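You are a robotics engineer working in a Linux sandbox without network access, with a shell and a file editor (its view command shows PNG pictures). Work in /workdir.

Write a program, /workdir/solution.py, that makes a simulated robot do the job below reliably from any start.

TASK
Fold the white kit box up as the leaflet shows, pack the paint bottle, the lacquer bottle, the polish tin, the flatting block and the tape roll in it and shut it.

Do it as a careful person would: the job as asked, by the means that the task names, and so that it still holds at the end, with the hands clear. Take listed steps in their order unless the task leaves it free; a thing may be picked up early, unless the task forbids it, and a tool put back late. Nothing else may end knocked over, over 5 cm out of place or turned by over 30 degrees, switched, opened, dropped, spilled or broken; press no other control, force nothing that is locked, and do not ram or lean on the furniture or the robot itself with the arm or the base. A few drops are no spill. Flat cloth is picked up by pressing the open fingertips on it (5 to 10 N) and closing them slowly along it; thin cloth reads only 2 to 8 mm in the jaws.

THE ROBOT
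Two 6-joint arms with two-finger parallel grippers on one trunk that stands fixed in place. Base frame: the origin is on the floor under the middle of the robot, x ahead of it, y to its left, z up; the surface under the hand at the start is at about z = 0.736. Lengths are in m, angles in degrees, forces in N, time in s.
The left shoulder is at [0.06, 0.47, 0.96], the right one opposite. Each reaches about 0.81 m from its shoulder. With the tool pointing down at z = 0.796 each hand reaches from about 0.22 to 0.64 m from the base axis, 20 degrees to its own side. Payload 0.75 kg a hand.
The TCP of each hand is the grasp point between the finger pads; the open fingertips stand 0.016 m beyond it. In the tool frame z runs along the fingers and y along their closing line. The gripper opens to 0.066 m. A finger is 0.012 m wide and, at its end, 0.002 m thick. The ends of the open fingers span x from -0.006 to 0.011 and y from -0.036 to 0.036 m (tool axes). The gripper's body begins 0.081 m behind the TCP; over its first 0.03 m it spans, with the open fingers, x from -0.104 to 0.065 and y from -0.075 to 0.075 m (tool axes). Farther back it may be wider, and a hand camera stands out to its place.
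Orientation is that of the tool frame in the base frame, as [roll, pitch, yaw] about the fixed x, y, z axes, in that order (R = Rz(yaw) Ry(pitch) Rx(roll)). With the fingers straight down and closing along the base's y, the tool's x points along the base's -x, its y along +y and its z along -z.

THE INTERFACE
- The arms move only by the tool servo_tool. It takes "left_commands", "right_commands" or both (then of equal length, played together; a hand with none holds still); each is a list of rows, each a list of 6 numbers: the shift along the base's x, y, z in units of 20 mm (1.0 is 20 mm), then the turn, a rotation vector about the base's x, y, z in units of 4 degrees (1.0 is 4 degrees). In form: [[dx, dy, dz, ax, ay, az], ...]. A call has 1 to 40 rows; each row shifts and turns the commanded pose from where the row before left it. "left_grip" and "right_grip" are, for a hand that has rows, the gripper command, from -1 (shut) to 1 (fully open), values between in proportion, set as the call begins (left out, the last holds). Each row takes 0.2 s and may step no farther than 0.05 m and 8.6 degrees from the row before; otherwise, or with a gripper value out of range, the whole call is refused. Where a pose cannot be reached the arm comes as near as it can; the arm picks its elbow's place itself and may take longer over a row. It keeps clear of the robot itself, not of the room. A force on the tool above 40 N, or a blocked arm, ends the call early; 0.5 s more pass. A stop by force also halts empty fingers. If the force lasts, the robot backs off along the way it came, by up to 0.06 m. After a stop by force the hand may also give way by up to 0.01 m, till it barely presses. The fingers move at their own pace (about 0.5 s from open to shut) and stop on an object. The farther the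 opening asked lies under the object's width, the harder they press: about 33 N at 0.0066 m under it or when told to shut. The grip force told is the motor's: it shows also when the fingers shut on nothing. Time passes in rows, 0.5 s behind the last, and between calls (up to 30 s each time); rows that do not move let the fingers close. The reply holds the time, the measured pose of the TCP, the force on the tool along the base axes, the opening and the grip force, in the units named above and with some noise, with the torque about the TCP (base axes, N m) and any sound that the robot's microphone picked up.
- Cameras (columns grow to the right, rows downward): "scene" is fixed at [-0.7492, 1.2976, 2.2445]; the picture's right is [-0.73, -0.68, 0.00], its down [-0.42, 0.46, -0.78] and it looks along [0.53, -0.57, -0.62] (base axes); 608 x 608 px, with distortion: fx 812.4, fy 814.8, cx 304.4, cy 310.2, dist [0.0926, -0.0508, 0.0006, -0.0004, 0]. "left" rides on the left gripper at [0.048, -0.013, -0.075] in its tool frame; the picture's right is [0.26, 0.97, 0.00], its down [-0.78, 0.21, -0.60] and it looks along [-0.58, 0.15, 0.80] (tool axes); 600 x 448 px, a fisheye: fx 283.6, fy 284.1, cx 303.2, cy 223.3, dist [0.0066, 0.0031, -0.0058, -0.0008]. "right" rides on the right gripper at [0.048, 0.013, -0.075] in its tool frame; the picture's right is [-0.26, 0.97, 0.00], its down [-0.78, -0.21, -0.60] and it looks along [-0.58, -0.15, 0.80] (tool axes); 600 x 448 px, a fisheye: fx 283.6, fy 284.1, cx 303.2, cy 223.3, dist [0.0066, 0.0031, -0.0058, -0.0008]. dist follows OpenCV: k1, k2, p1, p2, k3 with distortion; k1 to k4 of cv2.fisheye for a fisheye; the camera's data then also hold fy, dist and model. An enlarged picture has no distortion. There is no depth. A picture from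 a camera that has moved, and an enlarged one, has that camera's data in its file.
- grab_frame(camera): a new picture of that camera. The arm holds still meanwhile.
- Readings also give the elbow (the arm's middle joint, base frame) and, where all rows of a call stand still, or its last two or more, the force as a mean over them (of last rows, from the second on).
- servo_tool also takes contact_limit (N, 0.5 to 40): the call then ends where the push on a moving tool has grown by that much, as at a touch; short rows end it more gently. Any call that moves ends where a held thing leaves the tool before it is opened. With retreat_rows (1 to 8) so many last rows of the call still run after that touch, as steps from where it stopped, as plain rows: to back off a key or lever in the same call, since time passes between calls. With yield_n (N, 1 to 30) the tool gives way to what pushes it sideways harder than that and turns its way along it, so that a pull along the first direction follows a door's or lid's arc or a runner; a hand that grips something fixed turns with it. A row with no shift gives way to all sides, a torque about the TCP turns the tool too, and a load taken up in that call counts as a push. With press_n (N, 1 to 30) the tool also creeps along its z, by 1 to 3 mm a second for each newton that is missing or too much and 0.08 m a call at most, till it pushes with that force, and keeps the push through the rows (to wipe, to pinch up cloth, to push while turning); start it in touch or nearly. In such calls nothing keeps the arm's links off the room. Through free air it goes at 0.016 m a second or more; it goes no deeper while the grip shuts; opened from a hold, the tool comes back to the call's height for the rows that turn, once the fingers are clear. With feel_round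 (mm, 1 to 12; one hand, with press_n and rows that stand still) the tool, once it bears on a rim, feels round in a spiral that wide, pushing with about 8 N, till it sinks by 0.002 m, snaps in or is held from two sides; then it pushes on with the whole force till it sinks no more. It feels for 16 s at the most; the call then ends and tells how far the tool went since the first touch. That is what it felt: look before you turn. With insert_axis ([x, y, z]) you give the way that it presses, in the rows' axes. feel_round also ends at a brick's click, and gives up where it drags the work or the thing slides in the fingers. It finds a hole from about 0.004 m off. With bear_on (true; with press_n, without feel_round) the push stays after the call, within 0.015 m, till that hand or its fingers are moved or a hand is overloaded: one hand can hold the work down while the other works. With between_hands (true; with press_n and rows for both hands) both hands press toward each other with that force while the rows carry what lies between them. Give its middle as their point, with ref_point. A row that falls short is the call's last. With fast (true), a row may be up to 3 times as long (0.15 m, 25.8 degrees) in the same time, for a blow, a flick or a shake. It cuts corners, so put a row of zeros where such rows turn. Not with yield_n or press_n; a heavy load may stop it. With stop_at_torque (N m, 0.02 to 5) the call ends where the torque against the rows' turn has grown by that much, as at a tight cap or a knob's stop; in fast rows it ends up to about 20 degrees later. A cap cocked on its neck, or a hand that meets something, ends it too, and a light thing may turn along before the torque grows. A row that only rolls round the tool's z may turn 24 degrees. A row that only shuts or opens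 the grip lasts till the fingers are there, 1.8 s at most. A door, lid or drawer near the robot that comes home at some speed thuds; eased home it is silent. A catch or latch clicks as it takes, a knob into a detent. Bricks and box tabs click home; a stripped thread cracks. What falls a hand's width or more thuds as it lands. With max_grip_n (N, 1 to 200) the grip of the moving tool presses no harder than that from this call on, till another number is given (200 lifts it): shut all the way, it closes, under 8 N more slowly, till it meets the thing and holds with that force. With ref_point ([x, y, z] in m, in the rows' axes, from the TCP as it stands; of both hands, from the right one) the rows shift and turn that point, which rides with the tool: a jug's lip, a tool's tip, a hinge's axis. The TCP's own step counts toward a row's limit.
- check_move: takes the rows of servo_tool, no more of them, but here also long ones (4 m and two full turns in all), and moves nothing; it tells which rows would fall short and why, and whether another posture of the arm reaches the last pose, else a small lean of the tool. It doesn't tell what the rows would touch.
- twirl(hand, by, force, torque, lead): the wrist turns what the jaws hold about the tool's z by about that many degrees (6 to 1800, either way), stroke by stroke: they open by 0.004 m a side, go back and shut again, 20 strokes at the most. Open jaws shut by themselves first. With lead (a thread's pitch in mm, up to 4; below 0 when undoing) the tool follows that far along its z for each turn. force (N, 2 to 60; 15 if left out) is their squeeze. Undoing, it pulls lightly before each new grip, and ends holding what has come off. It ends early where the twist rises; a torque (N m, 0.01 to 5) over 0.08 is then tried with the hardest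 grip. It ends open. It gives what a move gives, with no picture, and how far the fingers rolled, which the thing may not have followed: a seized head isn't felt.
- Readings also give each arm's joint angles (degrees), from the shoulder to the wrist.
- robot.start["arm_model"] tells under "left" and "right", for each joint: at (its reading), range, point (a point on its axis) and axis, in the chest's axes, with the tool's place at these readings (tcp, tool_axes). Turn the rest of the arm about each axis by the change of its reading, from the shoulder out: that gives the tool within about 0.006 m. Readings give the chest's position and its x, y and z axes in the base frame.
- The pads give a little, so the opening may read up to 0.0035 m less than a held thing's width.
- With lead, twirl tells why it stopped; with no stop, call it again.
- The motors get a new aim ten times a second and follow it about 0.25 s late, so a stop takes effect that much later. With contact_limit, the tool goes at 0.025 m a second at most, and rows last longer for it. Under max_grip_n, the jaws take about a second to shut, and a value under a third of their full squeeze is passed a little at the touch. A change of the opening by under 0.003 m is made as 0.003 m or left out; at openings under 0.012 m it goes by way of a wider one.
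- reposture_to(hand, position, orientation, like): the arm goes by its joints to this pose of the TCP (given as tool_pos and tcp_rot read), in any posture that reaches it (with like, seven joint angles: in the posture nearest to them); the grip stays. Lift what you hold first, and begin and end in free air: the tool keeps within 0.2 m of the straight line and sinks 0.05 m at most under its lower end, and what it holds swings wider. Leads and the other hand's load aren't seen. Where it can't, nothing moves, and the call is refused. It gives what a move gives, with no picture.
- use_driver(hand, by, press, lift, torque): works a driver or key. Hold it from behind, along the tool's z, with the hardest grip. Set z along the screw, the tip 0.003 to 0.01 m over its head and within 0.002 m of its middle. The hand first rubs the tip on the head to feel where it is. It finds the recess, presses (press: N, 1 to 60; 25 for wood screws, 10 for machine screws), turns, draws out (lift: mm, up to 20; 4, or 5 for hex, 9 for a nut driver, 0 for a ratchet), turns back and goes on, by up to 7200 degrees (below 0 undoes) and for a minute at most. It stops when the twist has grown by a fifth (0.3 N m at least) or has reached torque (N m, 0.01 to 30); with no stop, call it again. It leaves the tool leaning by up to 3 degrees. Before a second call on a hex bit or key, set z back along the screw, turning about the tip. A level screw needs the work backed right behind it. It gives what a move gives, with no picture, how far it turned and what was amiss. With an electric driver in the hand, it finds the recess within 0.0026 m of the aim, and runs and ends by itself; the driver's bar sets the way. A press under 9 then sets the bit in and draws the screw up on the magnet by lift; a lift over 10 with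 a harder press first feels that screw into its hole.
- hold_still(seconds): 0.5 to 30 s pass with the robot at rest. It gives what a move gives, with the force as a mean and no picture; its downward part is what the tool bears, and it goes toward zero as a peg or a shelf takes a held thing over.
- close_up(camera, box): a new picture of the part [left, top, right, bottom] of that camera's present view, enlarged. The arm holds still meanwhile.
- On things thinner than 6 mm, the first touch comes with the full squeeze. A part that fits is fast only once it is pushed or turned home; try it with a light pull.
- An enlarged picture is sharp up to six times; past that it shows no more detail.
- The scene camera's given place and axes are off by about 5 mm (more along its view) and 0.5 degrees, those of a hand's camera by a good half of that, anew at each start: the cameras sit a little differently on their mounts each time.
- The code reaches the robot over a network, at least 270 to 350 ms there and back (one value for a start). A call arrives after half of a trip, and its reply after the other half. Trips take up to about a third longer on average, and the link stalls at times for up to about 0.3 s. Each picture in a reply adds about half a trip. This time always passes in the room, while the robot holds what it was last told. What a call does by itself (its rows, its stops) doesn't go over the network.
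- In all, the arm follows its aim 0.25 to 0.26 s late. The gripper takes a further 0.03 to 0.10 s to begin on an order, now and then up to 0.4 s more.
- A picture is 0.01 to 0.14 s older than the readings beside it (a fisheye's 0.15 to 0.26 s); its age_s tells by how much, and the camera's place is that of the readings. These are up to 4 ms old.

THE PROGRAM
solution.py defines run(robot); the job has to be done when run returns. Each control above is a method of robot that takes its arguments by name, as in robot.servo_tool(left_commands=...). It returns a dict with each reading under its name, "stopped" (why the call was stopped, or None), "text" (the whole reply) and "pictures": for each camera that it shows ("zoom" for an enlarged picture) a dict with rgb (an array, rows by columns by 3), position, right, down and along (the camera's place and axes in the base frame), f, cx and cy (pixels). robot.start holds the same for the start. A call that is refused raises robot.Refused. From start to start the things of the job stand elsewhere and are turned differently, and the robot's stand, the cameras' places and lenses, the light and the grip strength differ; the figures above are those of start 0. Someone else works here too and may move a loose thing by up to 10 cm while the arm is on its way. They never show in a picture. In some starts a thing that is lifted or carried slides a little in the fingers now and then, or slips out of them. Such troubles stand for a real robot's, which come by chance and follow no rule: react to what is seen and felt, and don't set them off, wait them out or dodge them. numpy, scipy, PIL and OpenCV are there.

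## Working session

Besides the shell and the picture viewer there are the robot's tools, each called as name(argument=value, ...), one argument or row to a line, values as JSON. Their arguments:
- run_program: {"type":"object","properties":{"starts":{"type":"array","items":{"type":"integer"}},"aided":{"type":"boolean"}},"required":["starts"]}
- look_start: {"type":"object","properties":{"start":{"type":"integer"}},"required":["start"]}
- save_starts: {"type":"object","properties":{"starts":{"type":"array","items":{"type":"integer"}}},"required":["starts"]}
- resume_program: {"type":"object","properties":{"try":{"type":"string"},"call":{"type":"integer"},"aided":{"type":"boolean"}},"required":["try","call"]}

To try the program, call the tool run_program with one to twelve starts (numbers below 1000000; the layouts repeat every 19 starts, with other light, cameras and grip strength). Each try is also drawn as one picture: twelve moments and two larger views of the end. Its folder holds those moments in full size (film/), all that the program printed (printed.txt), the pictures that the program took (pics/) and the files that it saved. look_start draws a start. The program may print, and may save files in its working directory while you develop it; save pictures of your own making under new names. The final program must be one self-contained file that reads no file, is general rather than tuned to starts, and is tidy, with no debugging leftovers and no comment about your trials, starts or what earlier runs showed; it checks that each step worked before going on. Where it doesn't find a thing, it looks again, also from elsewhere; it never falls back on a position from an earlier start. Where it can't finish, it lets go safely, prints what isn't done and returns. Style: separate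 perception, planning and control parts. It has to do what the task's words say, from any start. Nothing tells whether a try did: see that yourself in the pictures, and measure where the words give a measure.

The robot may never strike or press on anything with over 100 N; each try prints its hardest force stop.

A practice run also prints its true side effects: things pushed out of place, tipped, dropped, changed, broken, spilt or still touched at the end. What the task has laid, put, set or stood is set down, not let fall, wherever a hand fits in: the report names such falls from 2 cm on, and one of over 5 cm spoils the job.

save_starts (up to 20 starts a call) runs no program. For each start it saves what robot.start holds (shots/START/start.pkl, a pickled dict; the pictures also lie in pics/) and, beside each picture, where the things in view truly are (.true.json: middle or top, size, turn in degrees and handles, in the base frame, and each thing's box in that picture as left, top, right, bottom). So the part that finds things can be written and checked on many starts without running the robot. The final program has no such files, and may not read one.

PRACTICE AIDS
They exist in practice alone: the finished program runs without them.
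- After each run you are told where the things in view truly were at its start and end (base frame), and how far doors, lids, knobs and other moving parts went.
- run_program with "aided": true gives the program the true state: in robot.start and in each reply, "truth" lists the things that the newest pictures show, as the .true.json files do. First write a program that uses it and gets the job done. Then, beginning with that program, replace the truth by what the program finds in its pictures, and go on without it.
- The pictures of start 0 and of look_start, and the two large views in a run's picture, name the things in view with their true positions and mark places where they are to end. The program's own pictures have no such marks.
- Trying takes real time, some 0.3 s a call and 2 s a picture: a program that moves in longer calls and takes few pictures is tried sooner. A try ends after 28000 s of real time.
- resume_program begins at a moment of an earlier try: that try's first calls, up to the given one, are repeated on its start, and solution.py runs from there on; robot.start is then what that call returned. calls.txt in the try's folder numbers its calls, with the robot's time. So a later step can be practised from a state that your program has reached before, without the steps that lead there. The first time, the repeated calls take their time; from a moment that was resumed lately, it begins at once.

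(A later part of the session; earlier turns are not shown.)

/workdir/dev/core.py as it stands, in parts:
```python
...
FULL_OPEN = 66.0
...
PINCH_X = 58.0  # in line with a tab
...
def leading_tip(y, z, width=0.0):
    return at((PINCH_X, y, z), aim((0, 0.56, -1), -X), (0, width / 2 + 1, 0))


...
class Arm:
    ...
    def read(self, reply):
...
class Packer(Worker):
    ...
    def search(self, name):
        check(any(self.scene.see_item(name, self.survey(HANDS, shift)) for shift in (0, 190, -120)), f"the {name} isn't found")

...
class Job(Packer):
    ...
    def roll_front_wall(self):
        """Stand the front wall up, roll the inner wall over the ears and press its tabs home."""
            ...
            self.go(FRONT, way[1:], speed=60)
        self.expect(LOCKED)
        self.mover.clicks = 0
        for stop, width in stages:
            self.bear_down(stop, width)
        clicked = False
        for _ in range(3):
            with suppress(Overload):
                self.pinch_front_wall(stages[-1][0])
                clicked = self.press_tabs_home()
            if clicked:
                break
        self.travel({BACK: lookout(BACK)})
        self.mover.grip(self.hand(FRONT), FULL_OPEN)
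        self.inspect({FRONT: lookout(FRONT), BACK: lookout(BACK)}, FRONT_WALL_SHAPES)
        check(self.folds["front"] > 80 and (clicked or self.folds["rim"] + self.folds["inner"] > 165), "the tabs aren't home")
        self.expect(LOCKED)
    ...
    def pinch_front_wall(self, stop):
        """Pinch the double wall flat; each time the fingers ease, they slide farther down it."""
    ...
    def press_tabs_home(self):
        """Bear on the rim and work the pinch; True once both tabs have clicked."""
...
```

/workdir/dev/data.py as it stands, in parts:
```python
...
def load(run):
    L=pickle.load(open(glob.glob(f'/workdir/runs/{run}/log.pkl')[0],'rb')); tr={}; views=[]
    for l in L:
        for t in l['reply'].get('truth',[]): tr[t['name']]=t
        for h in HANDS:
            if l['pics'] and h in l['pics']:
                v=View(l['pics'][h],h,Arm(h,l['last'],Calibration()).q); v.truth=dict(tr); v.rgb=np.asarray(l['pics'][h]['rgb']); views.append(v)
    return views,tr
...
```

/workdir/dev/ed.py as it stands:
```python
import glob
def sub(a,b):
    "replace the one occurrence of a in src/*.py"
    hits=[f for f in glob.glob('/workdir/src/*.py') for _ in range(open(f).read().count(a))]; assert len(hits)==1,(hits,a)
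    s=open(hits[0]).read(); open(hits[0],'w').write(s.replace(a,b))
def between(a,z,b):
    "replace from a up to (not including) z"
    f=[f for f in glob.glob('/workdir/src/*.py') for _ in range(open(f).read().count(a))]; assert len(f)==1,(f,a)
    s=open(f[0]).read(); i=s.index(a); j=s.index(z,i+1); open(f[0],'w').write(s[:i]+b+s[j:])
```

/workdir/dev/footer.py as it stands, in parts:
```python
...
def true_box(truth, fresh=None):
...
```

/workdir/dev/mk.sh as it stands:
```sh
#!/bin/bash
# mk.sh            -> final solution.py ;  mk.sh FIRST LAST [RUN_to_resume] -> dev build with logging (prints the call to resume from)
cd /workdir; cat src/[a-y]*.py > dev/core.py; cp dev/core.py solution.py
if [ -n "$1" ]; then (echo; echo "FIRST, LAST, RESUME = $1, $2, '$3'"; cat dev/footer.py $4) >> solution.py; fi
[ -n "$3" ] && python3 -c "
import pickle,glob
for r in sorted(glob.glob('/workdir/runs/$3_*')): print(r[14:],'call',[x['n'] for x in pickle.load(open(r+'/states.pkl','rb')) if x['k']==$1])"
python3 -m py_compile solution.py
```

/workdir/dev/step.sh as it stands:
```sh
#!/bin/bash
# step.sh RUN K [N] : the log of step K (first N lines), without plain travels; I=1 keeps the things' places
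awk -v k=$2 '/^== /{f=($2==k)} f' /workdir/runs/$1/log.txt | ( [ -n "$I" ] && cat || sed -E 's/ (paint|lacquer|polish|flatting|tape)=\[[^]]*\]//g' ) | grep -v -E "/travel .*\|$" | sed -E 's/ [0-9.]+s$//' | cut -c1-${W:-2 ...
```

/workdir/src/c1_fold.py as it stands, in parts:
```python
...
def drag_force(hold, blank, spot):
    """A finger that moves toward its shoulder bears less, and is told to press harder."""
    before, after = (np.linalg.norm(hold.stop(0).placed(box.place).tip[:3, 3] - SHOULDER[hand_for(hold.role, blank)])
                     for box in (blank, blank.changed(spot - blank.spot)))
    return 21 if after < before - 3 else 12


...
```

```bash
cd /workdir && ls runs | tail -3; for r in runs/093* runs/094*; do [ -f $r/log.txt ] && cut -c1-150 $r/log.txt | sed 's/lay_out.//; s/LOOK.*fit//; s/ w0//g'; done
```

```text
092_start61
093_start51
094_start56
== 2 lay the blank out call 61 t=142
62 inspect/travel l[-1 171 88] e[-1 1 -2] F[-14 10 0] w66 r[-1 -110 88] e[-1 0 -2] F[-7 -8 2] w66 | box=[424 -50 -22 0] paint=[329 -326 759 68 0] lacq
 [95] [417.4 -53.5 -22.3] d[-6.6 -3.5 -0.3] 0.1s
65 travel l[-1 170 8] e[-1 0 0] F[4 -1 4] r[-1 -110 6] e[-1 0 -2] F[1 2 5] |
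66 r[-2 -111 2] e[-2 -1 -1] F[4 5 17] |
67 l[-1 170 2] e[-1 0 -1] F[5 -3 23] |
68 slide l[-71 163 2] e[1 10 -1] F[12 -1 9] r[25 -106 2] e[-10 1 -1] F[-15 -5 20] | box=[421 -46 -6 0]
69 slide l[-71 160 2] e[3 18 -1] F[-4 18 25] r[30 -107 2] e[-13 2 -1] F[-16 -3 18] | box=[424 -48 -5 0]
70 inspect/travel l[6 177 47] e[2 1 0] F[-1 1 -8] r[-3 -110 47] e[1 -1 0] F[-1 -1 -9] |
71 inspect/travel l[1 170 91] e[1 0 1] F[-1 1 -7] w66 r[0 -109 88] e[0 1 -2] F[-1 0 -8] w66 |
 [96] [417.7 -52.5 -5.8] d[-7.3 -3.5 -0.8] 0.1s
74 travel l[-3 170 6] e[-3 0 -2] F[2 -1 4] r[-2 -111 7] e[-2 -1 -1] F[2 1 5] |
75 r[-1 -110 2] e[-1 0 -1] F[8 5 18] |
76 l[-3 170 2] e[-3 0 -1] F[10 -10 26] |
77 slide l[-23 174 2] e[3 8 -1] F[16 -7 8] r[-2 -110 2] e[-5 2 -1] F[-10 -4 15] | box=[421 -48 -4 0]
78 slide l[-26 173 2] e[6 15 -1] F[15 -1 12] r[-2 -112 2] e[-8 4 -1] F[-12 -1 17] |
79 inspect/travel l[2 177 46] e[1 0 -1] F[-1 1 -8] r[-4 -108 47] e[1 0 0] F[-1 -1 -9] |
80 inspect/travel l[1 171 90] e[1 1 0] F[0 0 -7] w66 r[-1 -110 90] e[-1 0 0] F[-1 0 -8] w66 |
 [96] [413.9 -53.1 -3.8] d[-7.1 -4.1 -0.8] 0.1s
83 travel l[-2 171 6] e[-2 1 -2] F[3 -2 4] r[-1 -111 7] e[-1 -1 -1] F[3 1 5] |
84 r[-2 -111 2] e[-2 -1 -1] F[5 3 21] |
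85 l[-2 171 2] e[-2 1 -1] F[5 -6 26] |
86 slide l[-13 175 2] e[3 7 -1] F[18 -7 8] r[-2 -111 2] e[-5 1 -1] F[-11 -4 16] | box=[419 -48 -2 0]
87 slide l[-15 174 2] e[6 13 -1] F[17 -3 10] r[-2 -111 2] e[-8 4 -1] F[-13 -3 17] |
88 inspect/travel l[2 176 47] e[0 0 0] F[0 0 -7] r[-5 -109 46] e[0 0 -1] F[-1 -1 -9] |
89 inspect/travel l[0 170 90] e[0 0 0] F[-1 1 -7] w66 r[0 -110 90] e[0 0 0] F[-1 0 -8] w66 |
 [96] [412.1 -52.2 -2.6] d[-6.9 -3.2 -0.6] 0.1s
== END t=189
== 2 lay the blank out call 63 t=137
64 inspect/travel l[-1 171 88] e[-1 1 -2] F[-9 8 1] w66 r[-3 -111 89] e[-3 -1 -1] F[-15 -10 1] w66 | box=[487 -22 21 0] paint=[538 -307 756 -90 0] lac
 [97] [489.6 -24.3 20.1] d[2.6 -2.3 -0.9] 0.1s
67 travel l[-1 169 8] e[-1 -1 0] F[2 -2 4] r[-1 -110 9] e[-1 0 1] F[5 2 4] |
68 r[-2 -110 3] e[-2 0 0] F[-1 -2 23] |
69 l[-1 170 2] e[-1 0 -1] F[5 -6 20] |
70 slide l[-23 162 2] e[5 4 -1] F[-7 12 18] r[-122 -111 3] e[2 -6 0] F[16 6 8] | box=[428 -51 6 0]
71 slide l[-23 162 2] e[10 7 -1] F[-2 12 20] r[-126 -109 3] e[2 -11 0] F[16 3 7] |
72 inspect/travel l[2 175 47] e[-1 0 0] F[-1 1 -8] r[1 -114 50] e[2 1 3] F[-2 -1 -8] |
73 inspect/travel l[0 169 89] e[0 -1 -1] F[-1 1 -7] w66 r[2 -111 93] e[2 -1 3] F[-1 -1 -7] w66 |
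 [97] [429.6 -53.2 5.5] d[2.6 -2.2 -0.5] 0.1s
76 travel l[0 170 7] e[0 0 -1] F[3 -2 5] r[-4 -111 4] e[-4 -1 -4] F[-3 -1 4] |
77 r[-3 -111 2] e[-3 -1 -1] F[1 1 28] |
78 l[-1 171 2] e[-1 1 -1] F[7 -6 20] |
79 slide l[-4 171 2] e[0 1 -1] F[-2 1 14] r[-29 -115 3] e[2 -6 0] F[17 8 7] | box=[418 -52 4 0]
80 slide l[-6 171 2] e[0 2 -1] F[10 -8 5] r[-32 -114 3] e[5 -10 0] F[14 2 10] | box=[416 -52 4 0]
81 inspect/travel l[0 172 49] e[1 1 2] F[-2 1 -8] r[2 -114 49] e[2 1 2] F[-3 0 -7] |
82 inspect/travel l[0 171 91] e[0 1 1] F[-1 1 -7] w66 r[2 -110 90] e[2 0 0] F[-1 -1 -7] w66 |
 [96] [418.3 -53.6 2.9] d[2.3 -1.6 -1.1] 0.1s
85 travel l[-1 172 7] e[-1 2 -1] F[3 -3 4] r[-1 -110 7] e[-1 0 -1] F[2 1 3] |
86 r[-1 -111 3] e[-1 -1 0] F[11 10 23] |
87 l[-2 172 2] e[-2 2 -1] F[5 -3 22] |
88 slide l[-2 171 3] e[-1 2 0] F[-10 8 19] r[-16 -117 3] e[-1 -6 0] F[14 7 7] | box=[412 -54 2 0]
89 slide l[-2 171 2] e[-1 1 -1] F[10 -10 6] r[-16 -116 3] e[0 -11 0] F[-11 -17 31] |
90 inspect/travel l[-2 173 47] e[0 1 0] F[0 2 -8] r[-1 -117 50] e[-1 -1 3] F[0 1 -8] |
91 inspect/travel l[0 170 89] e[0 0 -1] F[-1 1 -7] w66 r[1 -111 91] e[1 -1 1] F[-1 -1 -7] w66 |
 [96] [414.7 -55.1 1.8] d[2.7 -2.1 -0.2] 0.1s
== END t=179
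```

```bash
cd /workdir && sed -i 's/return 21 if after < before - 3 else 12/return 20 if after < before - 3 else 11/' src/c1_fold.py; dev/step.sh 092_start53 9 | grep -v "travel" | cut -c1-150 | sed 's/roll_front_wall.//; s/pinch_front_wall/P/' | head -64; grep -n "def leading_tip" -A52 src/c1_fold.py
```

```text
== 9 lock the front wall call 184 t=449
LOOK [187] ok fit [95] [440.1 -50.7 -0.9] d[0.1 -1.7 -0.9] rim=1(0)
189 pry/pin l[-1 64 4] e[-1 0 1] F[13 -12 23] w0 |
LOOK [190] ok fit [94] [440.2 -50.6 -0.9] d[0.2 -1.6 -0.9] rim=1(0)
192 pry r[4 -179 1] e[-2 -2 0] F[-16 -10 12] w50 |
193 pry r[4 -168 2] e[-2 2 0] F[-13 -15 10] w51 |
194 pry r[6 -167 7] e[-1 0 -1] F[-4 -11 -9] w52 | front=2
195 pry r[6 -168 5] e[-1 2 0] F[-1 -7 5] w51 | box=[441 -48 0 0]
196 pry r[6 -168 4] e[-1 2 -1] F[-4 -5 3] w50 | front=1
197 pry r[5 -169 3] e[-2 1 -2] F[-2 -2 3] w50 |
198 pry r[6 -170 3] e[-1 0 -2] F[0 1 4] w50 |
199 pry r[7 -175 6] e[1 1 1] F[12 8 -6] w50 |
200 pry r[6 -177 2] e[0 0 0] F[6 2 15] w50 |
201 pry r[6 -167 2] e[0 3 0] F[-10 -12 11] w51 |
202 pry r[7 -167 5] e[0 1 -1] F[-4 -9 -9] w51 |
203 pry r[7 -166 10] e[1 0 0] F[-4 -12 -8] w52 | front=3 rim=2 inner=2
204 pry r[8 -165 19] e[2 -1 0] F[-4 -13 -7] w52 | rim=6 inner=6
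205 pry r[9 -161 28] e[2 -1 1] F[-5 -12 -6] w52 | front=6 rim=10 inner=10
206 pry r[9 -158 35] e[3 -2 1] F[-5 -13 -5] w52 | rim=13 inner=13
207 pry r[8 -138 52] e[1 3 1] F[0 -6 -6] w50 | front=11 rim=36 inner=15
208 pry r[7 -179 41] e[0 1 1] F[12 8 -5] w50 | front=0 rim=14 inner=0
LOOK [211] ok fit [94] [442. -49.1 0.1] d[-0. -2.1 0.1] rim=15(14)
213 r[61 -132 79] e[3 -4 0] F[-4 -5 -1] w0 | front=39 rim=37 inner=11
214 bear_down r[60 -131 71] e[2 -2 -1] F[3 -1 5] w50 | front=59 rim=33 inner=8
215 bear_down r[60 -92 64] e[2 -3 0] F[-14 -11 4] w50 | front=91 rim=29 inner=6 fe+=94
216 bear_down r[60 -76 50] e[2 -2 1] F[3 0 9] w44 | front=93 rim=54 inner=11 fe+=107
217 bear_down r[62 -74 50] e[4 -1 15] F[-22 -17 20] w37 | inner=24 box=[443 -46 1 0]
218 bear_down r[62 -72 52] e[4 2 17] F[-15 -13 22] w32 | inner=29
219 bear_down r[62 -71 52] e[4 6 16] F[-13 -10 18] w25 | rim=59 inner=31 s+=84 s-=84
220 bear_down r[62 -73 53] e[4 9 16] F[-10 -7 18] w22 | front=88 rim=64 fe+=104
221 P/grip r[63 -77 54] e[5 5 16] F[-8 -6 20] w0 | rim=76 inner=16 s+=86 s-=86
PRINT lock the front wall: the inner wall isn't in the fingers
222 withdraw l[-1 65 4] e[-1 1 1] F[14 -13 4] w0 |
223 withdraw r[62 -79 111] e[1 -1 -2] F[-1 -2 -8] w0 | front=52 rim=41 fe+=90
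224 withdraw l[-6 89 58] e[-1 -2 1] F[13 -12 -6] w0 |
LOOK [228, 229] ok fit [83] [443.8 -47.6 1.2] d[-0.2 -1.6 -0.8] front=51(52) inner=2(14) rim=53(41)
231 pin l[-1 63 4] e[-1 -1 1] F[16 -16 21] w0 |
LOOK [232] ok fit [78] [444.1 -47.3 1.3] d[0.1 -1.3 -0.7]
234 bear_down r[57 -116 54] e[-1 -2 -1] F[-12 -7 4] w66 | front=72 rim=46
235 bear_down r[58 -89 44] e[0 -1 1] F[-13 -8 5] w66 | front=91 rim=57 inner=18 fe+=95
236 bear_down r[58 -78 43] e[0 -4 -2] F[4 1 6] w44 | rim=64 inner=21
237 bear_down r[60 -73 39] e[2 0 4] F[-11 -7 9] w38 | rim=73 inner=31 fe+=98
238 bear_down r[58 -73 27] e[0 1 0] F[-13 -9 8] w32 | rim=98 inner=33 s+=90 fe+=93 s-=90
239 bear_down r[56 -75 16] e[-2 2 -5] F[-5 -4 7] w24 | inner=58
240 bear_down r[56 -76 16] e[-2 6 -1] F[-14 -9 10] w22 | inner=60 fe+=90
241 P/grip r[56 -77 16] e[-2 5 -1] F[-14 -9 11] w21 | inner=62
242 P/grip r[53 -77 10] e[-5 5 -7] F[-8 -4 6] w26 | front=89
243 P/grip r[55 -82 9] e[-3 0 -8] F[-4 -1 8] w8 | rim=71 inner=109 s+=88 s-=88
246 press_tabs_home l[-59 -83 56] e[-1 0 3] F[-7 12 24] w0 r[55 -82 9] e[-3 0 -8] F[-2 0 7] w8 |
# 247 ['heard: click, click']
247 press_tabs_home/grip l[-59 -82 54] e[-1 1 1] F[-4 8 22] w0 r[53 -84 3] e[-5 -2 -14] F[-9 -7 3] w13 | front=90 rim=89 inner=90
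248 press_tabs_home/grip l[-59 -81 53] e[-1 2 0] F[-3 5 23] w0 r[53 -84 3] e[-5 -2 -14] F[-1 -1 6] w8 |
251 grip r[53 -84 3] e[-5 -2 -14] F[-3 -2 3] w66 |
LOOK [254, 255] ok fit [80] [444.7 -47.3 0.9] d[0.7 -1.3 -0.1] front=89(89) inner=99(90) rim=66(89)
226:def leading_tip(y, z, width=0.0):
227-    return at((PINCH_X, y, z), aim((0, 0.56, -1), -X), (0, width / 2 + 1, 0))
228-
229-
230-def front_wall_way():
231-    """Stops that get the shut fingers under the pried inner wall and lift it."""
232-    return [leading_tip(-210, 20), leading_tip(-203, 3), leading_tip(-190, 5)] + [curled(a) for a in (15, 30, 45)]
233-
234-
235-def roll_over_stages(half_folded):
236-    """(stop, opening): one finger backs the front wall while the other wraps the inner wall round the ears."""
237-    if half_folded:
238-        stages = [(leading_tip(y, z, FULL_OPEN), FULL_OPEN) for y, z in ((-85, 71), (-58, 60))]
239-    else:
240-        stages = [(curled(angle, 50), 50) for angle in (55, 75)]
241-    for outer, inner in (((-92, 32), (-57, 58)), ((-90, 27), (-56, 43)), ((-89, 23), (-59, 32)),
242-                         ((-89, 19), (-65, 22)), ((-92, 17), (-72, 17))):
243-        outer, inner = np.array([PINCH_X, *outer]), np.array([PINCH_X, *inner])
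244-        axes = aim(np.cross(inner - outer, X), -X)
245-        stages.append((at((outer + inner) / 2, axes, push=-1.5 * len(stages) * Z), np.linalg.norm(inner - outer)))
246-    return stages
247-
248-
249-def on_rim(y, height, force=0.0):
250-    """The end of the shut fingers across the front wall's rim."""
251-    return at((-58, y, WALL_HEIGHT + height), aim((0.25, -0.6, -1), Y), push=-Z * force)
252-
253-
254-def wall_grip():
255-    return at((0, -82, 28), aim((0.05, 0, -1), -X))
256-
257-
258-def on_lid(panel, y, z, back, lid, flap=0.0):
259-    """Where a point of the lid or its flap is at these folds."""
260-    box = Box((0, 0, 0), 0, 1, {"back": back, "lid": lid, "flap": flap})
261-    return apply(box.poses[list(PANELS).index(panel)], (0, y, z))
262-
263-
264-def flap_grip(back, lid, flap, pull=0.0):
265-    axes = turn(X, back + lid + flap - 90) @ aim((0.05, 0, -1), -X)
266-    return at(on_lid("flap", 322, 0, back, lid, flap), axes, push=pull * turn(X, back + lid) @ Y)
267-
268-
269-def pull_up_ways(flap):
270-    up = [flap_grip(back, lid, min(flap, most), pull)
271-          for back, lid, most, pull in ((8, 3, 90, 0), (25, 8, 60, 4), (50, 12, 40, 6), (65, 12, 25, 6))]
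272-    return up, [flap_grip(45, 2, min(flap, 45)), flap_grip(30, 0, flap), flap_grip(16, 0, flap)]
273-
274-
275-HIGH_LOOKOUT = at((0, 330, 200), aim((0.05, -0.5, -1), -X))
276-SHUT = {"back": 88, "lid": 90}
277-LID_SHAPES = [{"back": back, "lid": lid} for back, lid in
278-              [*grid(range(10, 45, 3), [0]), *grid(range(30, 90, 7), range(10, 81, 5)), *grid([88], range(70, 97, 2))]]
```

```bash
cd /workdir && grep -n "def curled" -B6 -A12 src/c1_fold.py; for s in 50 51 52 54 55 56 57 58 59 60 61; do echo "-- $s"; dev/step.sh 092_start$s 9 | grep -E "roll_front_wall r|roll_front_wall l|roll_front_wall/bear" | head -8 | sed 's/roll_front_wall.//; s/bear_down//; s/ F\[[^]]* \([-0-9]*\)\]/ Fz\1/; s/ fe[+-]=[0-9]*//g; s/ s[+-]=[0-9]*//g; s/box=.*\]//; s/^[0-9]* *//; s/front=/f/; s/rim=/r/; s/inner=/i/; s/^[lr]\[[-0-9]* /[/; s/e\[[-0-9]* /e[/; s/ w[0-9]* |//' | tr '\n' ';'; echo; done
```

```text
213-PINCH_X = 58.0  # in line with a tab
214-LOCKED = {"front": 90, "rim": 81, "inner": 99, "side+": 89, "side-": 89, "front ear+": 90, "front ear-": 90}
215-FRONT_WALL_SHAPES = [dict(zip(("front", "rim", "inner"), folds)) for folds in
216-                     [(90, 81, 99), *grid([87], [35, 50, 65], [75, 90, 105]), *grid(range(0, 70, 8), [10, 25, 50, 80], [0, 20, 50])]]
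217-
218-
219:def curled(angle, width=0.0):
220-    """The leading fingertip on the inner wall, when the front wall and the rim are both bent by this angle."""
221-    y, z = sum(length * np.array([cos(a), sin(a)])
222-               for length, a in ((51.2, angle), (6.8, 1.5 * angle), (37, 2 * angle), (2, 2 * angle - 90)))
223-    return leading_tip(-86.5 - y, z, width)
224-
225-
226-def leading_tip(y, z, width=0.0):
227-    return at((PINCH_X, y, z), aim((0, 0.56, -1), -X), (0, width / 2 + 1, 0))
228-
229-
230-def front_wall_way():
231-    """Stops that get the shut fingers under the pried inner wall and lift it."""
-- 50
[-131 80] e[-3 1] Fz-7 f41 r35 i10;[-131 72] e[-2 0] Fz6 f62 r29 i7;[-92 63] e[-3 0] Fz5 f91;[-78 49] e[-3 1] Fz10 r56 i10;[-74 46] e[-1 11] Fz20 r52 i39 ;[-72 48] e[2 17] Fz24 i42;[-76 32] e[1 -2] Fz7 f88 r62 i83;[-78 13] e[4 -4] Fz6 i105;
-- 51
[-132 76] e[-3 -3] Fz0 f38 r37 i11 ;[-132 70] e[-3 -1] Fz6 f58 r32 i9;[-91 64] e[-2 0] Fz5 f90 r30;[-76 49] e[-2 1] Fz8 f92 r54 i12;[-75 47] e[-2 12] Fz21 r49 i39;[-72 48] e[2 16] Fz23 r53;[-72 49] e[5 16] Fz20 r47 i55;[-78 34] e[4 -1] Fz8 f88 r60 i93;
-- 52
[-131 80] e[-3 1] Fz-7 f41 r35 i10 ;[-130 72] e[-2 1] Fz5 f60 r32 i8;[-91 65] e[-3 1] Fz4 f90 r29;[-77 51] e[-2 2] Fz9 f92 r51 i11;[-75 46] e[-2 9] Fz17 r49 i44;[-73 47] e[1 16] Fz23 i51;[-74 38] e[3 6] Fz12 i84;[-77 32] e[5 9] Fz17 f89 r51 i101;
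-- 54
[-132 76] e[-4 -3] Fz-7 f38 r40 i10;[-132 70] e[-3 -1] Fz5 f57 r37;[-90 65] e[-1 2] Fz6 f87;[-76 52] e[-1 2] Fz9 f92 r52 i13;[-74 44] e[-1 6] Fz14 r49 i49;[-73 36] e[1 8] Fz5 r47 i77;[-77 29] e[0 8] Fz8 f89 i101;[-79 23] e[3 6] Fz7 r51 i111;
-- 55
[-131 79] e[-3 0] Fz-1 f40 r36 i11;[-131 72] e[-2 1] Fz6 f61 r30 i8;[-90 64] e[-2 0] Fz5 f91;[-76 50] e[-2 1] Fz9 r54 i11;[-74 47] e[-1 12] Fz20 r50 i38;[-72 50] e[2 17] Fz24 i41 ;[-72 51] e[5 17] Fz21 r47 i49;[-78 50] e[4 14] Fz22 f86 i67;
-- 56
[-132 76] e[-4 -3] Fz-8 f38 r38 i11;[-131 71] e[-2 0] Fz5 f57 r36;[-91 63] e[-2 0] Fz5 f88;[-77 50] e[-2 2] Fz10 f92 r52 i16;[-74 42] e[-1 6] Fz15 r58 i44;[-74 24] e[0 -4] Fz6 f88 r95;[-76 13] e[1 -7] Fz1 r97 i61;[-77 16] e[5 -1] Fz1 i63;
-- 57
[-132 77] e[-4 -2] Fz-2 f38 r41 i10;[-131 71] e[-2 -1] Fz6 f58 r36 i8;[-89 64] e[-1 1] Fz6 f88;[-76 52] e[-1 2] Fz11 f92 r47 i18;[-73 43] e[0 7] Fz17 i51;[-75 29] e[-1 1] Fz0 f88 i89;[-77 29] e[0 8] Fz10 r42 i105;[-78 24] e[4 7] Fz7 r47 i113;
-- 58
[-132 77] e[-4 -2] Fz-8 f38 r39 i10 ;[-132 70] e[-3 -1] Fz5 f59 r33 i7;[-90 64] e[-1 1] Fz5 f90 r31;[-76 51] e[-1 2] Fz10 r52 i13;[-74 43] e[-1 7] Fz16 r43 i56;[-72 36] e[2 7] Fz15 i81;[-74 30] e[3 10] Fz16 i100;[-77 17] e[5 0] Fz9 r52 i109;
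-- 59
[-133 77] e[-4 -2] Fz-1 f39 r38 i9;[-131 68] e[-3 -3] Fz6 f58 r35;[-92 64] e[-3 0] Fz4 f90 r32 i7;[-78 50] e[-3 1] Fz10 f92 r55 i12;[-74 47] e[-1 12] Fz22 i36;[-72 49] e[2 17] Fz25 i38;[-73 48] e[4 14] Fz22 r41 i68;[-80 27] e[2 -6] Fz6 f89 r65 i98;
-- 60
[-130 77] e[-2 -2] Fz-2 f41 r34 i12;[-131 74] e[-2 2] Fz5 f58 r32;[-90 64] e[-1 1] Fz6 f89;[-76 52] e[-2 2] Fz12 f92 r44 i21;[-73 44] e[0 8] Fz16 r42 i53;[-73 39] e[1 10] Fz6 f90 r37 i83;[-75 35] e[2 11] Fz11 f88 i101;[-76 26] e[6 6] Fz4 r43 i115 ;
-- 61
[-132 77] e[-4 -2] Fz-6 f39 r37 i11;[-131 75] e[-2 3] Fz6 f59 r32 i8;[-91 67] e[-2 3] Fz6 f88;[-76 55] e[-2 3] Fz9 f91 r46 i12;[-74 46] e[-1 6] Fz13 i45;[-72 38] e[2 7] Fz12 r36 i83;[-75 34] e[2 11] Fz19 i99;[-77 31] e[5 12] Fz20 f90 r43 i106;
```

```bash
cd /workdir && PYTHONPATH=dev python3 - <<'E'
from ed import sub, between
sub("""(((-92, 32), (-57, 58)), ((-90, 27), (-56, 43)), ((-89, 23), (-59, 32)),
                         ((-89, 19), (-65, 22)), ((-92, 17), (-72, 17))):""","""(((-92, 32), (-55, 59)), ((-90, 27), (-50, 45)), ((-89, 23), (-53, 32)),
                         ((-89, 19), (-62, 22)), ((-92, 17), (-71, 17))):""")
E
dev/mk.sh 9 9 092 | grep -E "53|55|59|61"
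```

```text
092_start53 call [184]
092_start55 call [188]
092_start59 call [196]
092_start61 call [180]
```

resume_program(
  try="092_start53",
  call=184,
  aided=true,
)

```text
start 53: the program ran to its end; ended at 552 s after 52 calls; force stops 0; side effects: kit box is still touched; picture: runs/095_start53/film.png
truly, at the start (base frame, m): white kit box middle [0.523, -0.022, 0.747], turned 9.0 degrees; paint bottle middle [0.422, -0.35, 0.756], turned -122.0 degrees; white kit box inside top [0.522, -0.021, 0.748], turned 9.0 degrees; lacquer bottle middle [0.568, -0.415, 0.756], turned 169.0 degrees; polish tin middle [0.625, -0.28, 0.755], turned -45.0 degrees; flatting block middle [0.531, 0.389, 0.755], turned 123.0 degrees; tape roll middle [0.643, 0.414, 0.754], turned 48.0 degrees; white kit box left lid wing middle [0.378, 0.181, 0.747], turned to 0.0 degrees (shut 90.0, open 0.0); white kit box left back ear middle [0.385, 0.07, 0.747], turned to 0.0 degrees (shut 90.0, open 0.0); white kit box left front ear middle [0.419, -0.152, 0.747], turned to -0.0 degrees (shut 90.0, open 0.0); white kit box lid middle [0.489, 0.195, 0.747], turned to -0.0 degrees (shut 90.0, open 0.0); white kit box back wall middle [0.506, 0.089, 0.747], turned to -0.0 degrees (shut 90.0, open 0.0); white kit box left side middle [0.402, -0.041, 0.747], turned to 0.0 degrees (shut 90.0, open 0.0); white kit box lid flap middle [0.474, 0.296, 0.747], turned to 0.0 degrees (shut 90.0, open 0.0); white kit box front wall middle [0.54, -0.133, 0.747], turned to -0.0 degrees (shut 90.0, open 0.0); white kit box wall top middle [0.544, -0.162, 0.747], turned to -0.0 degrees (shut 90.0, open 0.0)
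truly, at the end (base frame, m): white kit box middle [0.442, -0.047, 0.747], turned 1.0 degrees; paint bottle middle [0.422, -0.35, 0.756], turned -122.0 degrees; white kit box inside top [0.442, -0.046, 0.748], turned 1.0 degrees; lacquer bottle middle [0.568, -0.415, 0.756], turned 169.0 degrees; polish tin middle [0.625, -0.28, 0.755], turned -45.0 degrees; flatting block middle [0.531, 0.389, 0.755], turned 123.0 degrees; tape roll middle [0.643, 0.414, 0.754], turned 48.0 degrees; white kit box right front ear middle [0.511, -0.13, 0.773], turned to 89.6 degrees (shut 90.0, open 0.0); white kit box back wall middle [0.44, 0.065, 0.747], turned to 0.0 degrees (shut 90.0, open 0.0); white kit box inner wall middle [0.443, -0.127, 0.775], turned to 108.6 degrees (shut 90.0, open 0.0); white kit box front wall middle [0.443, -0.134, 0.773], turned to 89.8 degrees (shut 90.0, open 0.0); white kit box wall top middle [0.443, -0.131, 0.799], turned to 69.6 degrees (shut 90.0, open 0.0); white kit box left back ear middle [0.372, 0.036, 0.773], turned to 88.1 degrees (shut 90.0, open 0.0); white kit box right back ear middle [0.509, 0.037, 0.773], turned to 88.3 degrees (shut 90.0, open 0.0); white kit box right side middle [0.539, -0.046, 0.773], turned to 88.4 degrees (shut 90.0, open 0.0); white kit box left side middle [0.344, -0.048, 0.773], turned to 88.4 degrees (shut 90.0, open 0.0)
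truly, parts that move: white kit box left lid wing turns from 90 (shut) to 0 (open) degrees: 0 at the start, 0 to 0 on the way, 0 at the end; white kit box left back ear turns from 90 (shut) to 0 (open) degrees: 0 at the start, -9.3 to 147.5 on the way, 88.1 at the end; white kit box left front ear turns from 90 (shut) to 0 (open) degrees: -0 at the start, -22.1 to 152.5 on the way, 91.2 at the end; white kit box lid turns from 90 (shut) to 0 (open) degrees: -0 at the start, -0 to -0 on the way, -0 at the end; white kit box back wall turns from 90 (shut) to 0 (open) degrees: -0 at the start, -0 to 0.2 on the way, 0 at the end; white kit box left side turns from 90 (shut) to 0 (open) degrees: 0 at the start, -0.4 to 144 on the way, 88.4 at the end; white kit box lid flap turns from 90 (shut) to 0 (open) degrees: 0 at the start, 0 to 0 on the way, 0 at the end; white kit box front wall turns from 90 (shut) to 0 (open) degrees: -0 at the start, -0 to 93.2 on the way, 89.8 at the end
lock the front wall the inner wall doesn't fold down
FAILED 9 lock the front wall
```

```bash
cd /workdir && cat > dev/fw.sh <<'E'
#!/bin/bash
# fw.sh RUNDIR.. : compact front wall log
for r in "$@"; do r=$(basename $r); echo "-- $r"; /workdir/dev/step.sh $r 9 | grep -E "roll_front_wall [lr]|bear_down|pinch_front|press_tabs_home/grip|click|PRINT" | sed 's/roll_front_wall.//; s/bear_down//; s/pinch_front_wall.*p /P/; s/press_tabs_home.grip l[^w]*w0 /T/; s/ F\[[^]]* \([-0-9]*\)\]/ Fz\1/; s/ fe[+-]=[0-9]*//g; s/ s[+-]=[0-9]*//g; s/box=.*\]//; s/^[0-9]* *//; s/front=/f/; s/rim=/r/; s/inner=/i/; s/[lr]\[[-0-9]* /[/; s/e\[[-0-9]* /e[/; s/ |//' | tr '\n' ';'; echo; done
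E
chmod +x dev/fw.sh; dev/fw.sh runs/095*
```

```text
-- 095_start53
[-132 77] e[-3 -2] Fz0 w0 f41 r33 i12;[-131 70] e[-2 -2] Fz5 w50 f62 r28 i10;[-91 63] e[-3 -1] Fz5 w50 f92;[-76 47] e[-3 -1] Fz9 w46 r57 i13;[-74 49] e[-4 13] Fz21 w42 i20 ;[-72 51] e[-1 17] Fz22 w37 r59 i24;[-70 51] e[5 15] Fz18 w28 r67;[-75 51] e[6 15] Fz18 w23 f87 r77;P[-78 51] e[4 15] Fz23 w10 f91 r88 i14;P[-82 49] e[0 14] Fz21 w25;pinch_front_wall/ [-81 49] e[0 15] Fz28 w25;P[-80 49] e[2 15] Fz26 w13 f88 r92 i16;P[-80 45] e[1 11] Fz20 w26 r96 i22;pinch_front_wall/ [-77 29] e[5 -1] Fz10 w27 r98 i50;P[-77 24] e[4 -6] Fz12 w18 r96 i64;P[-79 21] e[2 -9] Fz7 w29 i58;P[-78 21] e[4 -9] Fz7 w19 r93 i68;P[-80 19] e[2 -11] Fz6 w29 i64;P[-79 19] e[3 -11] Fz7 w19 r90 i72;P[-81 18] e[1 -12] Fz5 w32 i66;P[-80 18] e[2 -12] Fz6 w18 r86 i78;P[-82 17] e[0 -14] Fz4 w32 i72;P[-82 17] e[-1 -14] Fz9 w13 f90 r70 i102 ;P[-85 16] e[-4 -14] Fz4 w35 i109;PRINT lock the front wall the inner wall doesn't fold down;PRINT FAILED 9 lock the front wall;
```

```bash
cd /workdir && cat > dev/fw2.py <<'E'
"""fw2.py RUNS : true folds during first roll-over"""
import sys,glob,pickle,re
sys.path.insert(0,'/workdir/dev')
from core import *
FIRST,LAST,RESUME=0,0,''
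exec(open('/workdir/dev/footer.py').read().split('class Spy')[0])
for a in sys.argv[1:]:
  for r in sorted(glob.glob(f'/workdir/runs/{a}*')):
    log=[l for l in pickle.load(open(r+'/log.pkl','rb')) if l['call']!='x']; T=open(r+'/log.txt').read().split('\n')
    n0=int(re.search(r'call (\d+)',[t for t in T if t.startswith('==')][0])[1])
    ns=[(int(t.split()[0]),re.search(r'\[(.*?)\]',t)[1].split()[2]) for t in T if 'roll_front_wall/bear_down' in t][:7]
    out=[]
    for n,z in ns[:1]+ns[1:6]:
        tr={}
        for l in log[:n-n0+1]:
            for t in l['reply'].get('truth',[]): tr[t['name']]=t
        fresh=[t['name'] for t in log[n-n0]['reply'].get('truth',[])]
        b=true_box(tr,fresh); f=b['folds']; g=lambda k:'%.0f%s'%(f.get(k,-1),'?'*(k in b['stale']))
        out.append('z%s %s/%s/%s s%s,%s e%s,%s'%(z,*map(g,('front','rim','inner','side+','side-','front ear+','front ear-'))))
    print(r[14:],' | '.join(out))
E
python3 dev/fw2.py 092 095; sed -n 1,40p src/b1_box.py
```

```text
092_start50 z72 62/29/7 s81,83 e89,90? | z63 91/29/6 s81,83 e96,90? | z49 92/56/10 s81,83 e104,90? | z46 92/52/39 s83,83 e104,90? | z48 92/53/42 s84,84 e104,90? | z32 88/62/83 s86,86 e89,90?
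092_start51 z70 58/32/9 s82,81 e89,90? | z64 90/30/8 s82,81 e93,90? | z49 92/54/12 s82,81 e106,90? | z47 92/49/39 s82,82 e103,90? | z48 92/53/40 s84,84 e103,90? | z49 91/47/55 s84,84 e101,90?
092_start52 z72 60/32/8 s81,82 e90,90? | z65 90/29/6 s81,82 e93,92 | z51 92/51/11 s81,82 e101,104 | z46 92/49/44 s83,83 e102,99 | z47 91/48/51 s84,83 e101,98 | z38 91/49/84 s85,85 e93,93
092_start53 z71 59/33/8 s81,81 e90,91? | z64 91/29/6 s81,81 e94,91? | z50 93/54/11 s81,80 e107,91? | z50 93/54/24 s81,81 e107,91? | z52 92/54/29 s82,82 e107,91? | z52 92/59/31 s84,84 e108,91?
092_start54 z70 57/37/9 s81,83 e90,90? | z65 87/37/9 s81,83 e90,90? | z52 92/52/13 s82,83 e99,90? | z44 91/49/49 s83,83 e97,90? | z36 90/47/77 s85,85 e93,90? | z29 89/48/101 s86,86 e90,90?
092_start55 z72 61/30/8 s81,82 e90,90? | z64 91/30/7 s81,82 e96,90? | z50 92/54/11 s81,82 e106,90? | z47 92/50/38 s82,82 e105,90? | z50 92/50/41 s83,83 e105,90? | z51 92/47/49 s83,83 e104,90?
092_start56 z71 57/36/10 s82,82 e90,91? | z63 88/35/10 s82,82 e90,91? | z50 92/52/16 s82,82 e99,91? | z42 91/58/44 s85,85 e97,91? | z24 88/95/44 s90,90 e90,91? | z13 89/97/61 s90,90 e90,91?
092_start57 z71 58/36/8 s80,81 e90,89? | z64 88/35/8 s80,81 e92,89? | z52 92/47/18 s81,81 e99,89? | z43 91/47/51 s83,83 e97,89? | z29 88/47/89 s85,85 e89,89? | z29 90/42/105 s86,86 e90,89?
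092_start58 z70 59/33/7 s82,82 e90,90? | z64 90/31/7 s82,82 e93,90? | z51 92/52/13 s82,82 e99,90? | z43 91/43/56 s82,82 e96,90? | z36 91/42/81 s84,84 e94,90? | z30 91/43/100 s85,85 e92,90?
092_start59 z68 58/35/8 s81,82 e91,89? | z64 90/32/7 s81,82 e93,89? | z50 92/55/12 s81,81 e103,89? | z47 92/54/36 s83,83 e104,89? | z49 92/56/38 s84,84 e104,89? | z48 91/41/68 s85,85 e100,89?
092_start60 z74 58/32/11 s80,82 e89,90? | z64 89/32/10 s80,82 e92,90? | z52 92/44/21 s80,81 e100,90? | z44 91/42/53 s82,82 e99,90? | z39 90/37/83 s84,83 e92,90? | z35 88/38/101 s85,85 e89,90?
092_start61 z75 59/32/8 s81,82 e89,90? | z67 88/33/9 s81,82 e89,90? | z55 91/46/12 s81,82 e98,90? | z46 91/46/45 s82,82 e98,90? | z38 91/36/83 s83,83 e93,90? | z34 91/37/99 s84,84 e92,90?
095_start53 z70 62/28/10 s81,81 e90,91? | z63 92/27/8 s81,80 e100,91? | z47 93/57/13 s81,80 e109,91? | z49 93/57/20 s82,82 e111,91? | z51 93/59/24 s83,83 e111,91? | z51 91/67/25 s86,86 e111,91?


# ============================================================== box model
# Box frame: x across the base, y from the front wall toward the lid, z up from the card's middle plane.
# A panel is given as it lies in the flat blank; "+" and "-" name the panels at positive and negative x.

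CARD = 3.0


def mirrored(half):
    return half + [(-x, y) for x, y in reversed(half)]


def make_panels():
    """name: (parent, a point on the crease, the crease's axis, outline)."""
    panels = {
        "base": (None, None, None, mirrored([(96.5, -86.5), (96.5, 86.5)])),
        "front": ("base", (0, -86.5), -X, mirrored([(98, -137.7), (98, -86.5)])),
        "rim": ("front", (0, -137.7), -X, mirrored([(93.7, -144.5), (94, -137.7)])),
        "inner": ("rim", (0, -144.5), -X, mirrored([(36, -194.5), (37.5, -197.5), (69.5, -197.5), (71, -194.5),
                                                    (90.5, -194.5), (93.7, -144.5)])),
        "back": ("base", (0, 86.5), X, mirrored([(96.5, 86.5), (96.5, 137.4)])),
        "lid": ("back", (0, 137.4), X, mirrored([(92, 137.4), (92, 300.4)])),
        "flap": ("lid", (0, 300.4), X, mirrored([(86.7, 300.4), (75.5, 342)])),
    }
    for s, sign in ((1, "+"), (-1, "-")):
        outlines = {
            "side": ("base", (96.5, 0), -s * Y, [(96.5, -83.5), (147.3, -83.5), (147.3, 83.5), (96.5, 83.5)]),
            "front ear": ("side" + sign, (0, -83), -X,
                          [(99.8, -144.3), (135.5, -144.3), (145.3, -124.5), (145.3, -83), (99.8, -83)]),
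            "back ear": ("side" + sign, (0, 83), X,
                         [(99.8, 83), (145.5, 83), (145.5, 121), (135.5, 140.3), (99.8, 140.3)]),
            "wing": ("lid", (92, 0), -s * Y, [(92, 143.3), (100, 144), (108, 149), (117, 159), (126, 173),
                                              (134.5, 190), (134.5, 277), (92, 293)]),
        }
        for name, (parent, point, axis, outline) in outlines.items():
            panels[name + sign] = (parent, (s * point[0], point[1]), axis, [(s * x, y) for x, y in outline][::s])
    return {n: (parent, None if p is None else np.r_[p, 0.0], axis, np.array(outline, float))
            for n, (parent, p, axis, outline) in panels.items()}
```

```bash
cd /workdir && PYTHONPATH=dev python3 - <<'E'
from ed import sub, between
between("""    if half_folded:
        stages = [(leading_tip""","""        outer, inner = np.array([PINCH_X""","""    leading = ((-85, 71), (-58, 60)) if half_folded else ((-106, 91), (-68, 92), (-47, 70))
    stages = [(leading_tip(y, z, FULL_OPEN), FULL_OPEN) for y, z in leading]
    for k, (outer, inner) in enumerate((((-92, 31), (-51, 54)), ((-90, 27), (-56, 42)), ((-89, 23), (-59, 32)),
                                        ((-89, 19), (-65, 22)), ((-92, 17), (-72, 17)))):
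""")
sub("push=-1.5 * len(stages) * Z)","push=-1.5 * (k + 2) * Z)")
E
dev/mk.sh 9 9 092 | grep -E "53|55"
```

```text
092_start53 call [184]
092_start55 call [188]
```

resume_program(
  try="092_start53",
  call=184,
  aided=true,
)

```text
start 53: the program ran to its end; ended at 557 s after 57 calls; force stops 0; side effects: none; picture: runs/096_start53/film.png
truly, at the start (base frame, m): white kit box middle [0.523, -0.022, 0.747], turned 9.0 degrees; paint bottle middle [0.422, -0.35, 0.756], turned -122.0 degrees; white kit box inside top [0.522, -0.021, 0.748], turned 9.0 degrees; lacquer bottle middle [0.568, -0.415, 0.756], turned 169.0 degrees; polish tin middle [0.625, -0.28, 0.755], turned -45.0 degrees; flatting block middle [0.531, 0.389, 0.755], turned 123.0 degrees; tape roll middle [0.643, 0.414, 0.754], turned 48.0 degrees; white kit box left lid wing middle [0.378, 0.181, 0.747], turned to 0.0 degrees (shut 90.0, open 0.0); white kit box left back ear middle [0.385, 0.07, 0.747], turned to 0.0 degrees (shut 90.0, open 0.0); white kit box left front ear middle [0.419, -0.152, 0.747], turned to -0.0 degrees (shut 90.0, open 0.0); white kit box lid middle [0.489, 0.195, 0.747], turned to -0.0 degrees (shut 90.0, open 0.0); white kit box back wall middle [0.506, 0.089, 0.747], turned to -0.0 degrees (shut 90.0, open 0.0); white kit box left side middle [0.402, -0.041, 0.747], turned to 0.0 degrees (shut 90.0, open 0.0); white kit box lid flap middle [0.474, 0.296, 0.747], turned to 0.0 degrees (shut 90.0, open 0.0); white kit box front wall middle [0.54, -0.133, 0.747], turned to -0.0 degrees (shut 90.0, open 0.0); white kit box wall top middle [0.544, -0.162, 0.747], turned to -0.0 degrees (shut 90.0, open 0.0)
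truly, at the end (base frame, m): white kit box middle [0.443, -0.047, 0.747], turned 0.0 degrees; paint bottle middle [0.422, -0.35, 0.756], turned -122.0 degrees; white kit box inside top [0.443, -0.046, 0.748], turned 0.0 degrees; lacquer bottle middle [0.568, -0.415, 0.756], turned 169.0 degrees; polish tin middle [0.625, -0.28, 0.755], turned -45.0 degrees; flatting block middle [0.531, 0.389, 0.755], turned 123.0 degrees; tape roll middle [0.643, 0.414, 0.754], turned 48.0 degrees; white kit box wall top middle [0.443, -0.131, 0.799], turned to 80.1 degrees (shut 90.0, open 0.0); white kit box front wall middle [0.443, -0.134, 0.773], turned to 89.5 degrees (shut 90.0, open 0.0); white kit box inner wall middle [0.443, -0.127, 0.774], turned to 99.0 degrees (shut 90.0, open 0.0); white kit box back wall middle [0.443, 0.065, 0.747], turned to -0.0 degrees (shut 90.0, open 0.0); white kit box left back ear middle [0.374, 0.036, 0.773], turned to 88.1 degrees (shut 90.0, open 0.0); white kit box left front ear middle [0.376, -0.131, 0.773], turned to 89.6 degrees (shut 90.0, open 0.0); white kit box right back ear middle [0.511, 0.037, 0.773], turned to 88.2 degrees (shut 90.0, open 0.0); white kit box right front ear middle [0.511, -0.131, 0.773], turned to 89.6 degrees (shut 90.0, open 0.0); white kit box lid middle [0.442, 0.172, 0.747], turned to 0.0 degrees (shut 90.0, open 0.0)
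truly, parts that move: white kit box left lid wing turns from 90 (shut) to 0 (open) degrees: 0 at the start, 0 to 0 on the way, 0 at the end; white kit box left back ear turns from 90 (shut) to 0 (open) degrees: 0 at the start, 0 to 88.2 on the way, 88.1 at the end; white kit box left front ear turns from 90 (shut) to 0 (open) degrees: -0 at the start, -0 to 91.2 on the way, 89.6 at the end; white kit box lid turns from 90 (shut) to 0 (open) degrees: -0 at the start, -0 to -0 on the way, 0 at the end; white kit box back wall turns from 90 (shut) to 0 (open) degrees: -0 at the start, -0.4 to -0 on the way, -0 at the end; white kit box left side turns from 90 (shut) to 0 (open) degrees: 0 at the start, 0 to 88.9 on the way, 88.9 at the end; white kit box lid flap turns from 90 (shut) to 0 (open) degrees: 0 at the start, 0 to 0 on the way, 0 at the end; white kit box front wall turns from 90 (shut) to 0 (open) degrees: -0 at the start, -0 to 92.7 on the way, 89.5 at the end
```

```bash
cd /workdir && dev/fw.sh runs/096*; python3 dev/fw2.py 096
```

```text
-- 096_start53
[-131 80] e[-3 1] Fz-5 w0 f43 r32 i10;[-138 75] e[-2 1] Fz-5 w66 f61 r28 i8;[-101 74] e[-4 -2] Fz1 w66 f86 r26;[-79 60] e[-2 1] Fz5 w66 f93 r41 i13;[-70 50] e[1 5] Fz10 w47 r49 i27;[-70 46] e[3 12] Fz17 w37 r44 i48;[-71 45] e[3 14] Fz21 w33 r33 i70;[-76 29] e[1 -1] Fz4 w25 f89 r43 i103;[-78 23] e[4 6] Fz4 w20 r47 i113;P[-82 21] e[0 4] Fz6 w8 f91 r58 i122;T[-82 19] e[0 2] Fz5 w13 r69 i107;T[-83 19] e[-1 2] Fz6 w8 r72 ;# 233 ['heard: click, click'];T[-84 19] e[-2 2] Fz4 w13 r80 i99;T[-84 18] e[-2 1] Fz3 w8;
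096_start53 z75 61/28/8 s81,81 e90,91? | z74 86/26/7 s81,81 e90,91? | z60 93/41/13 s81,80 e106,91? | z50 92/49/27 s81,81 e103,91? | z46 92/44/48 s82,82 e102,91? | z45 91/33/70 s83,83 e99,91?
```

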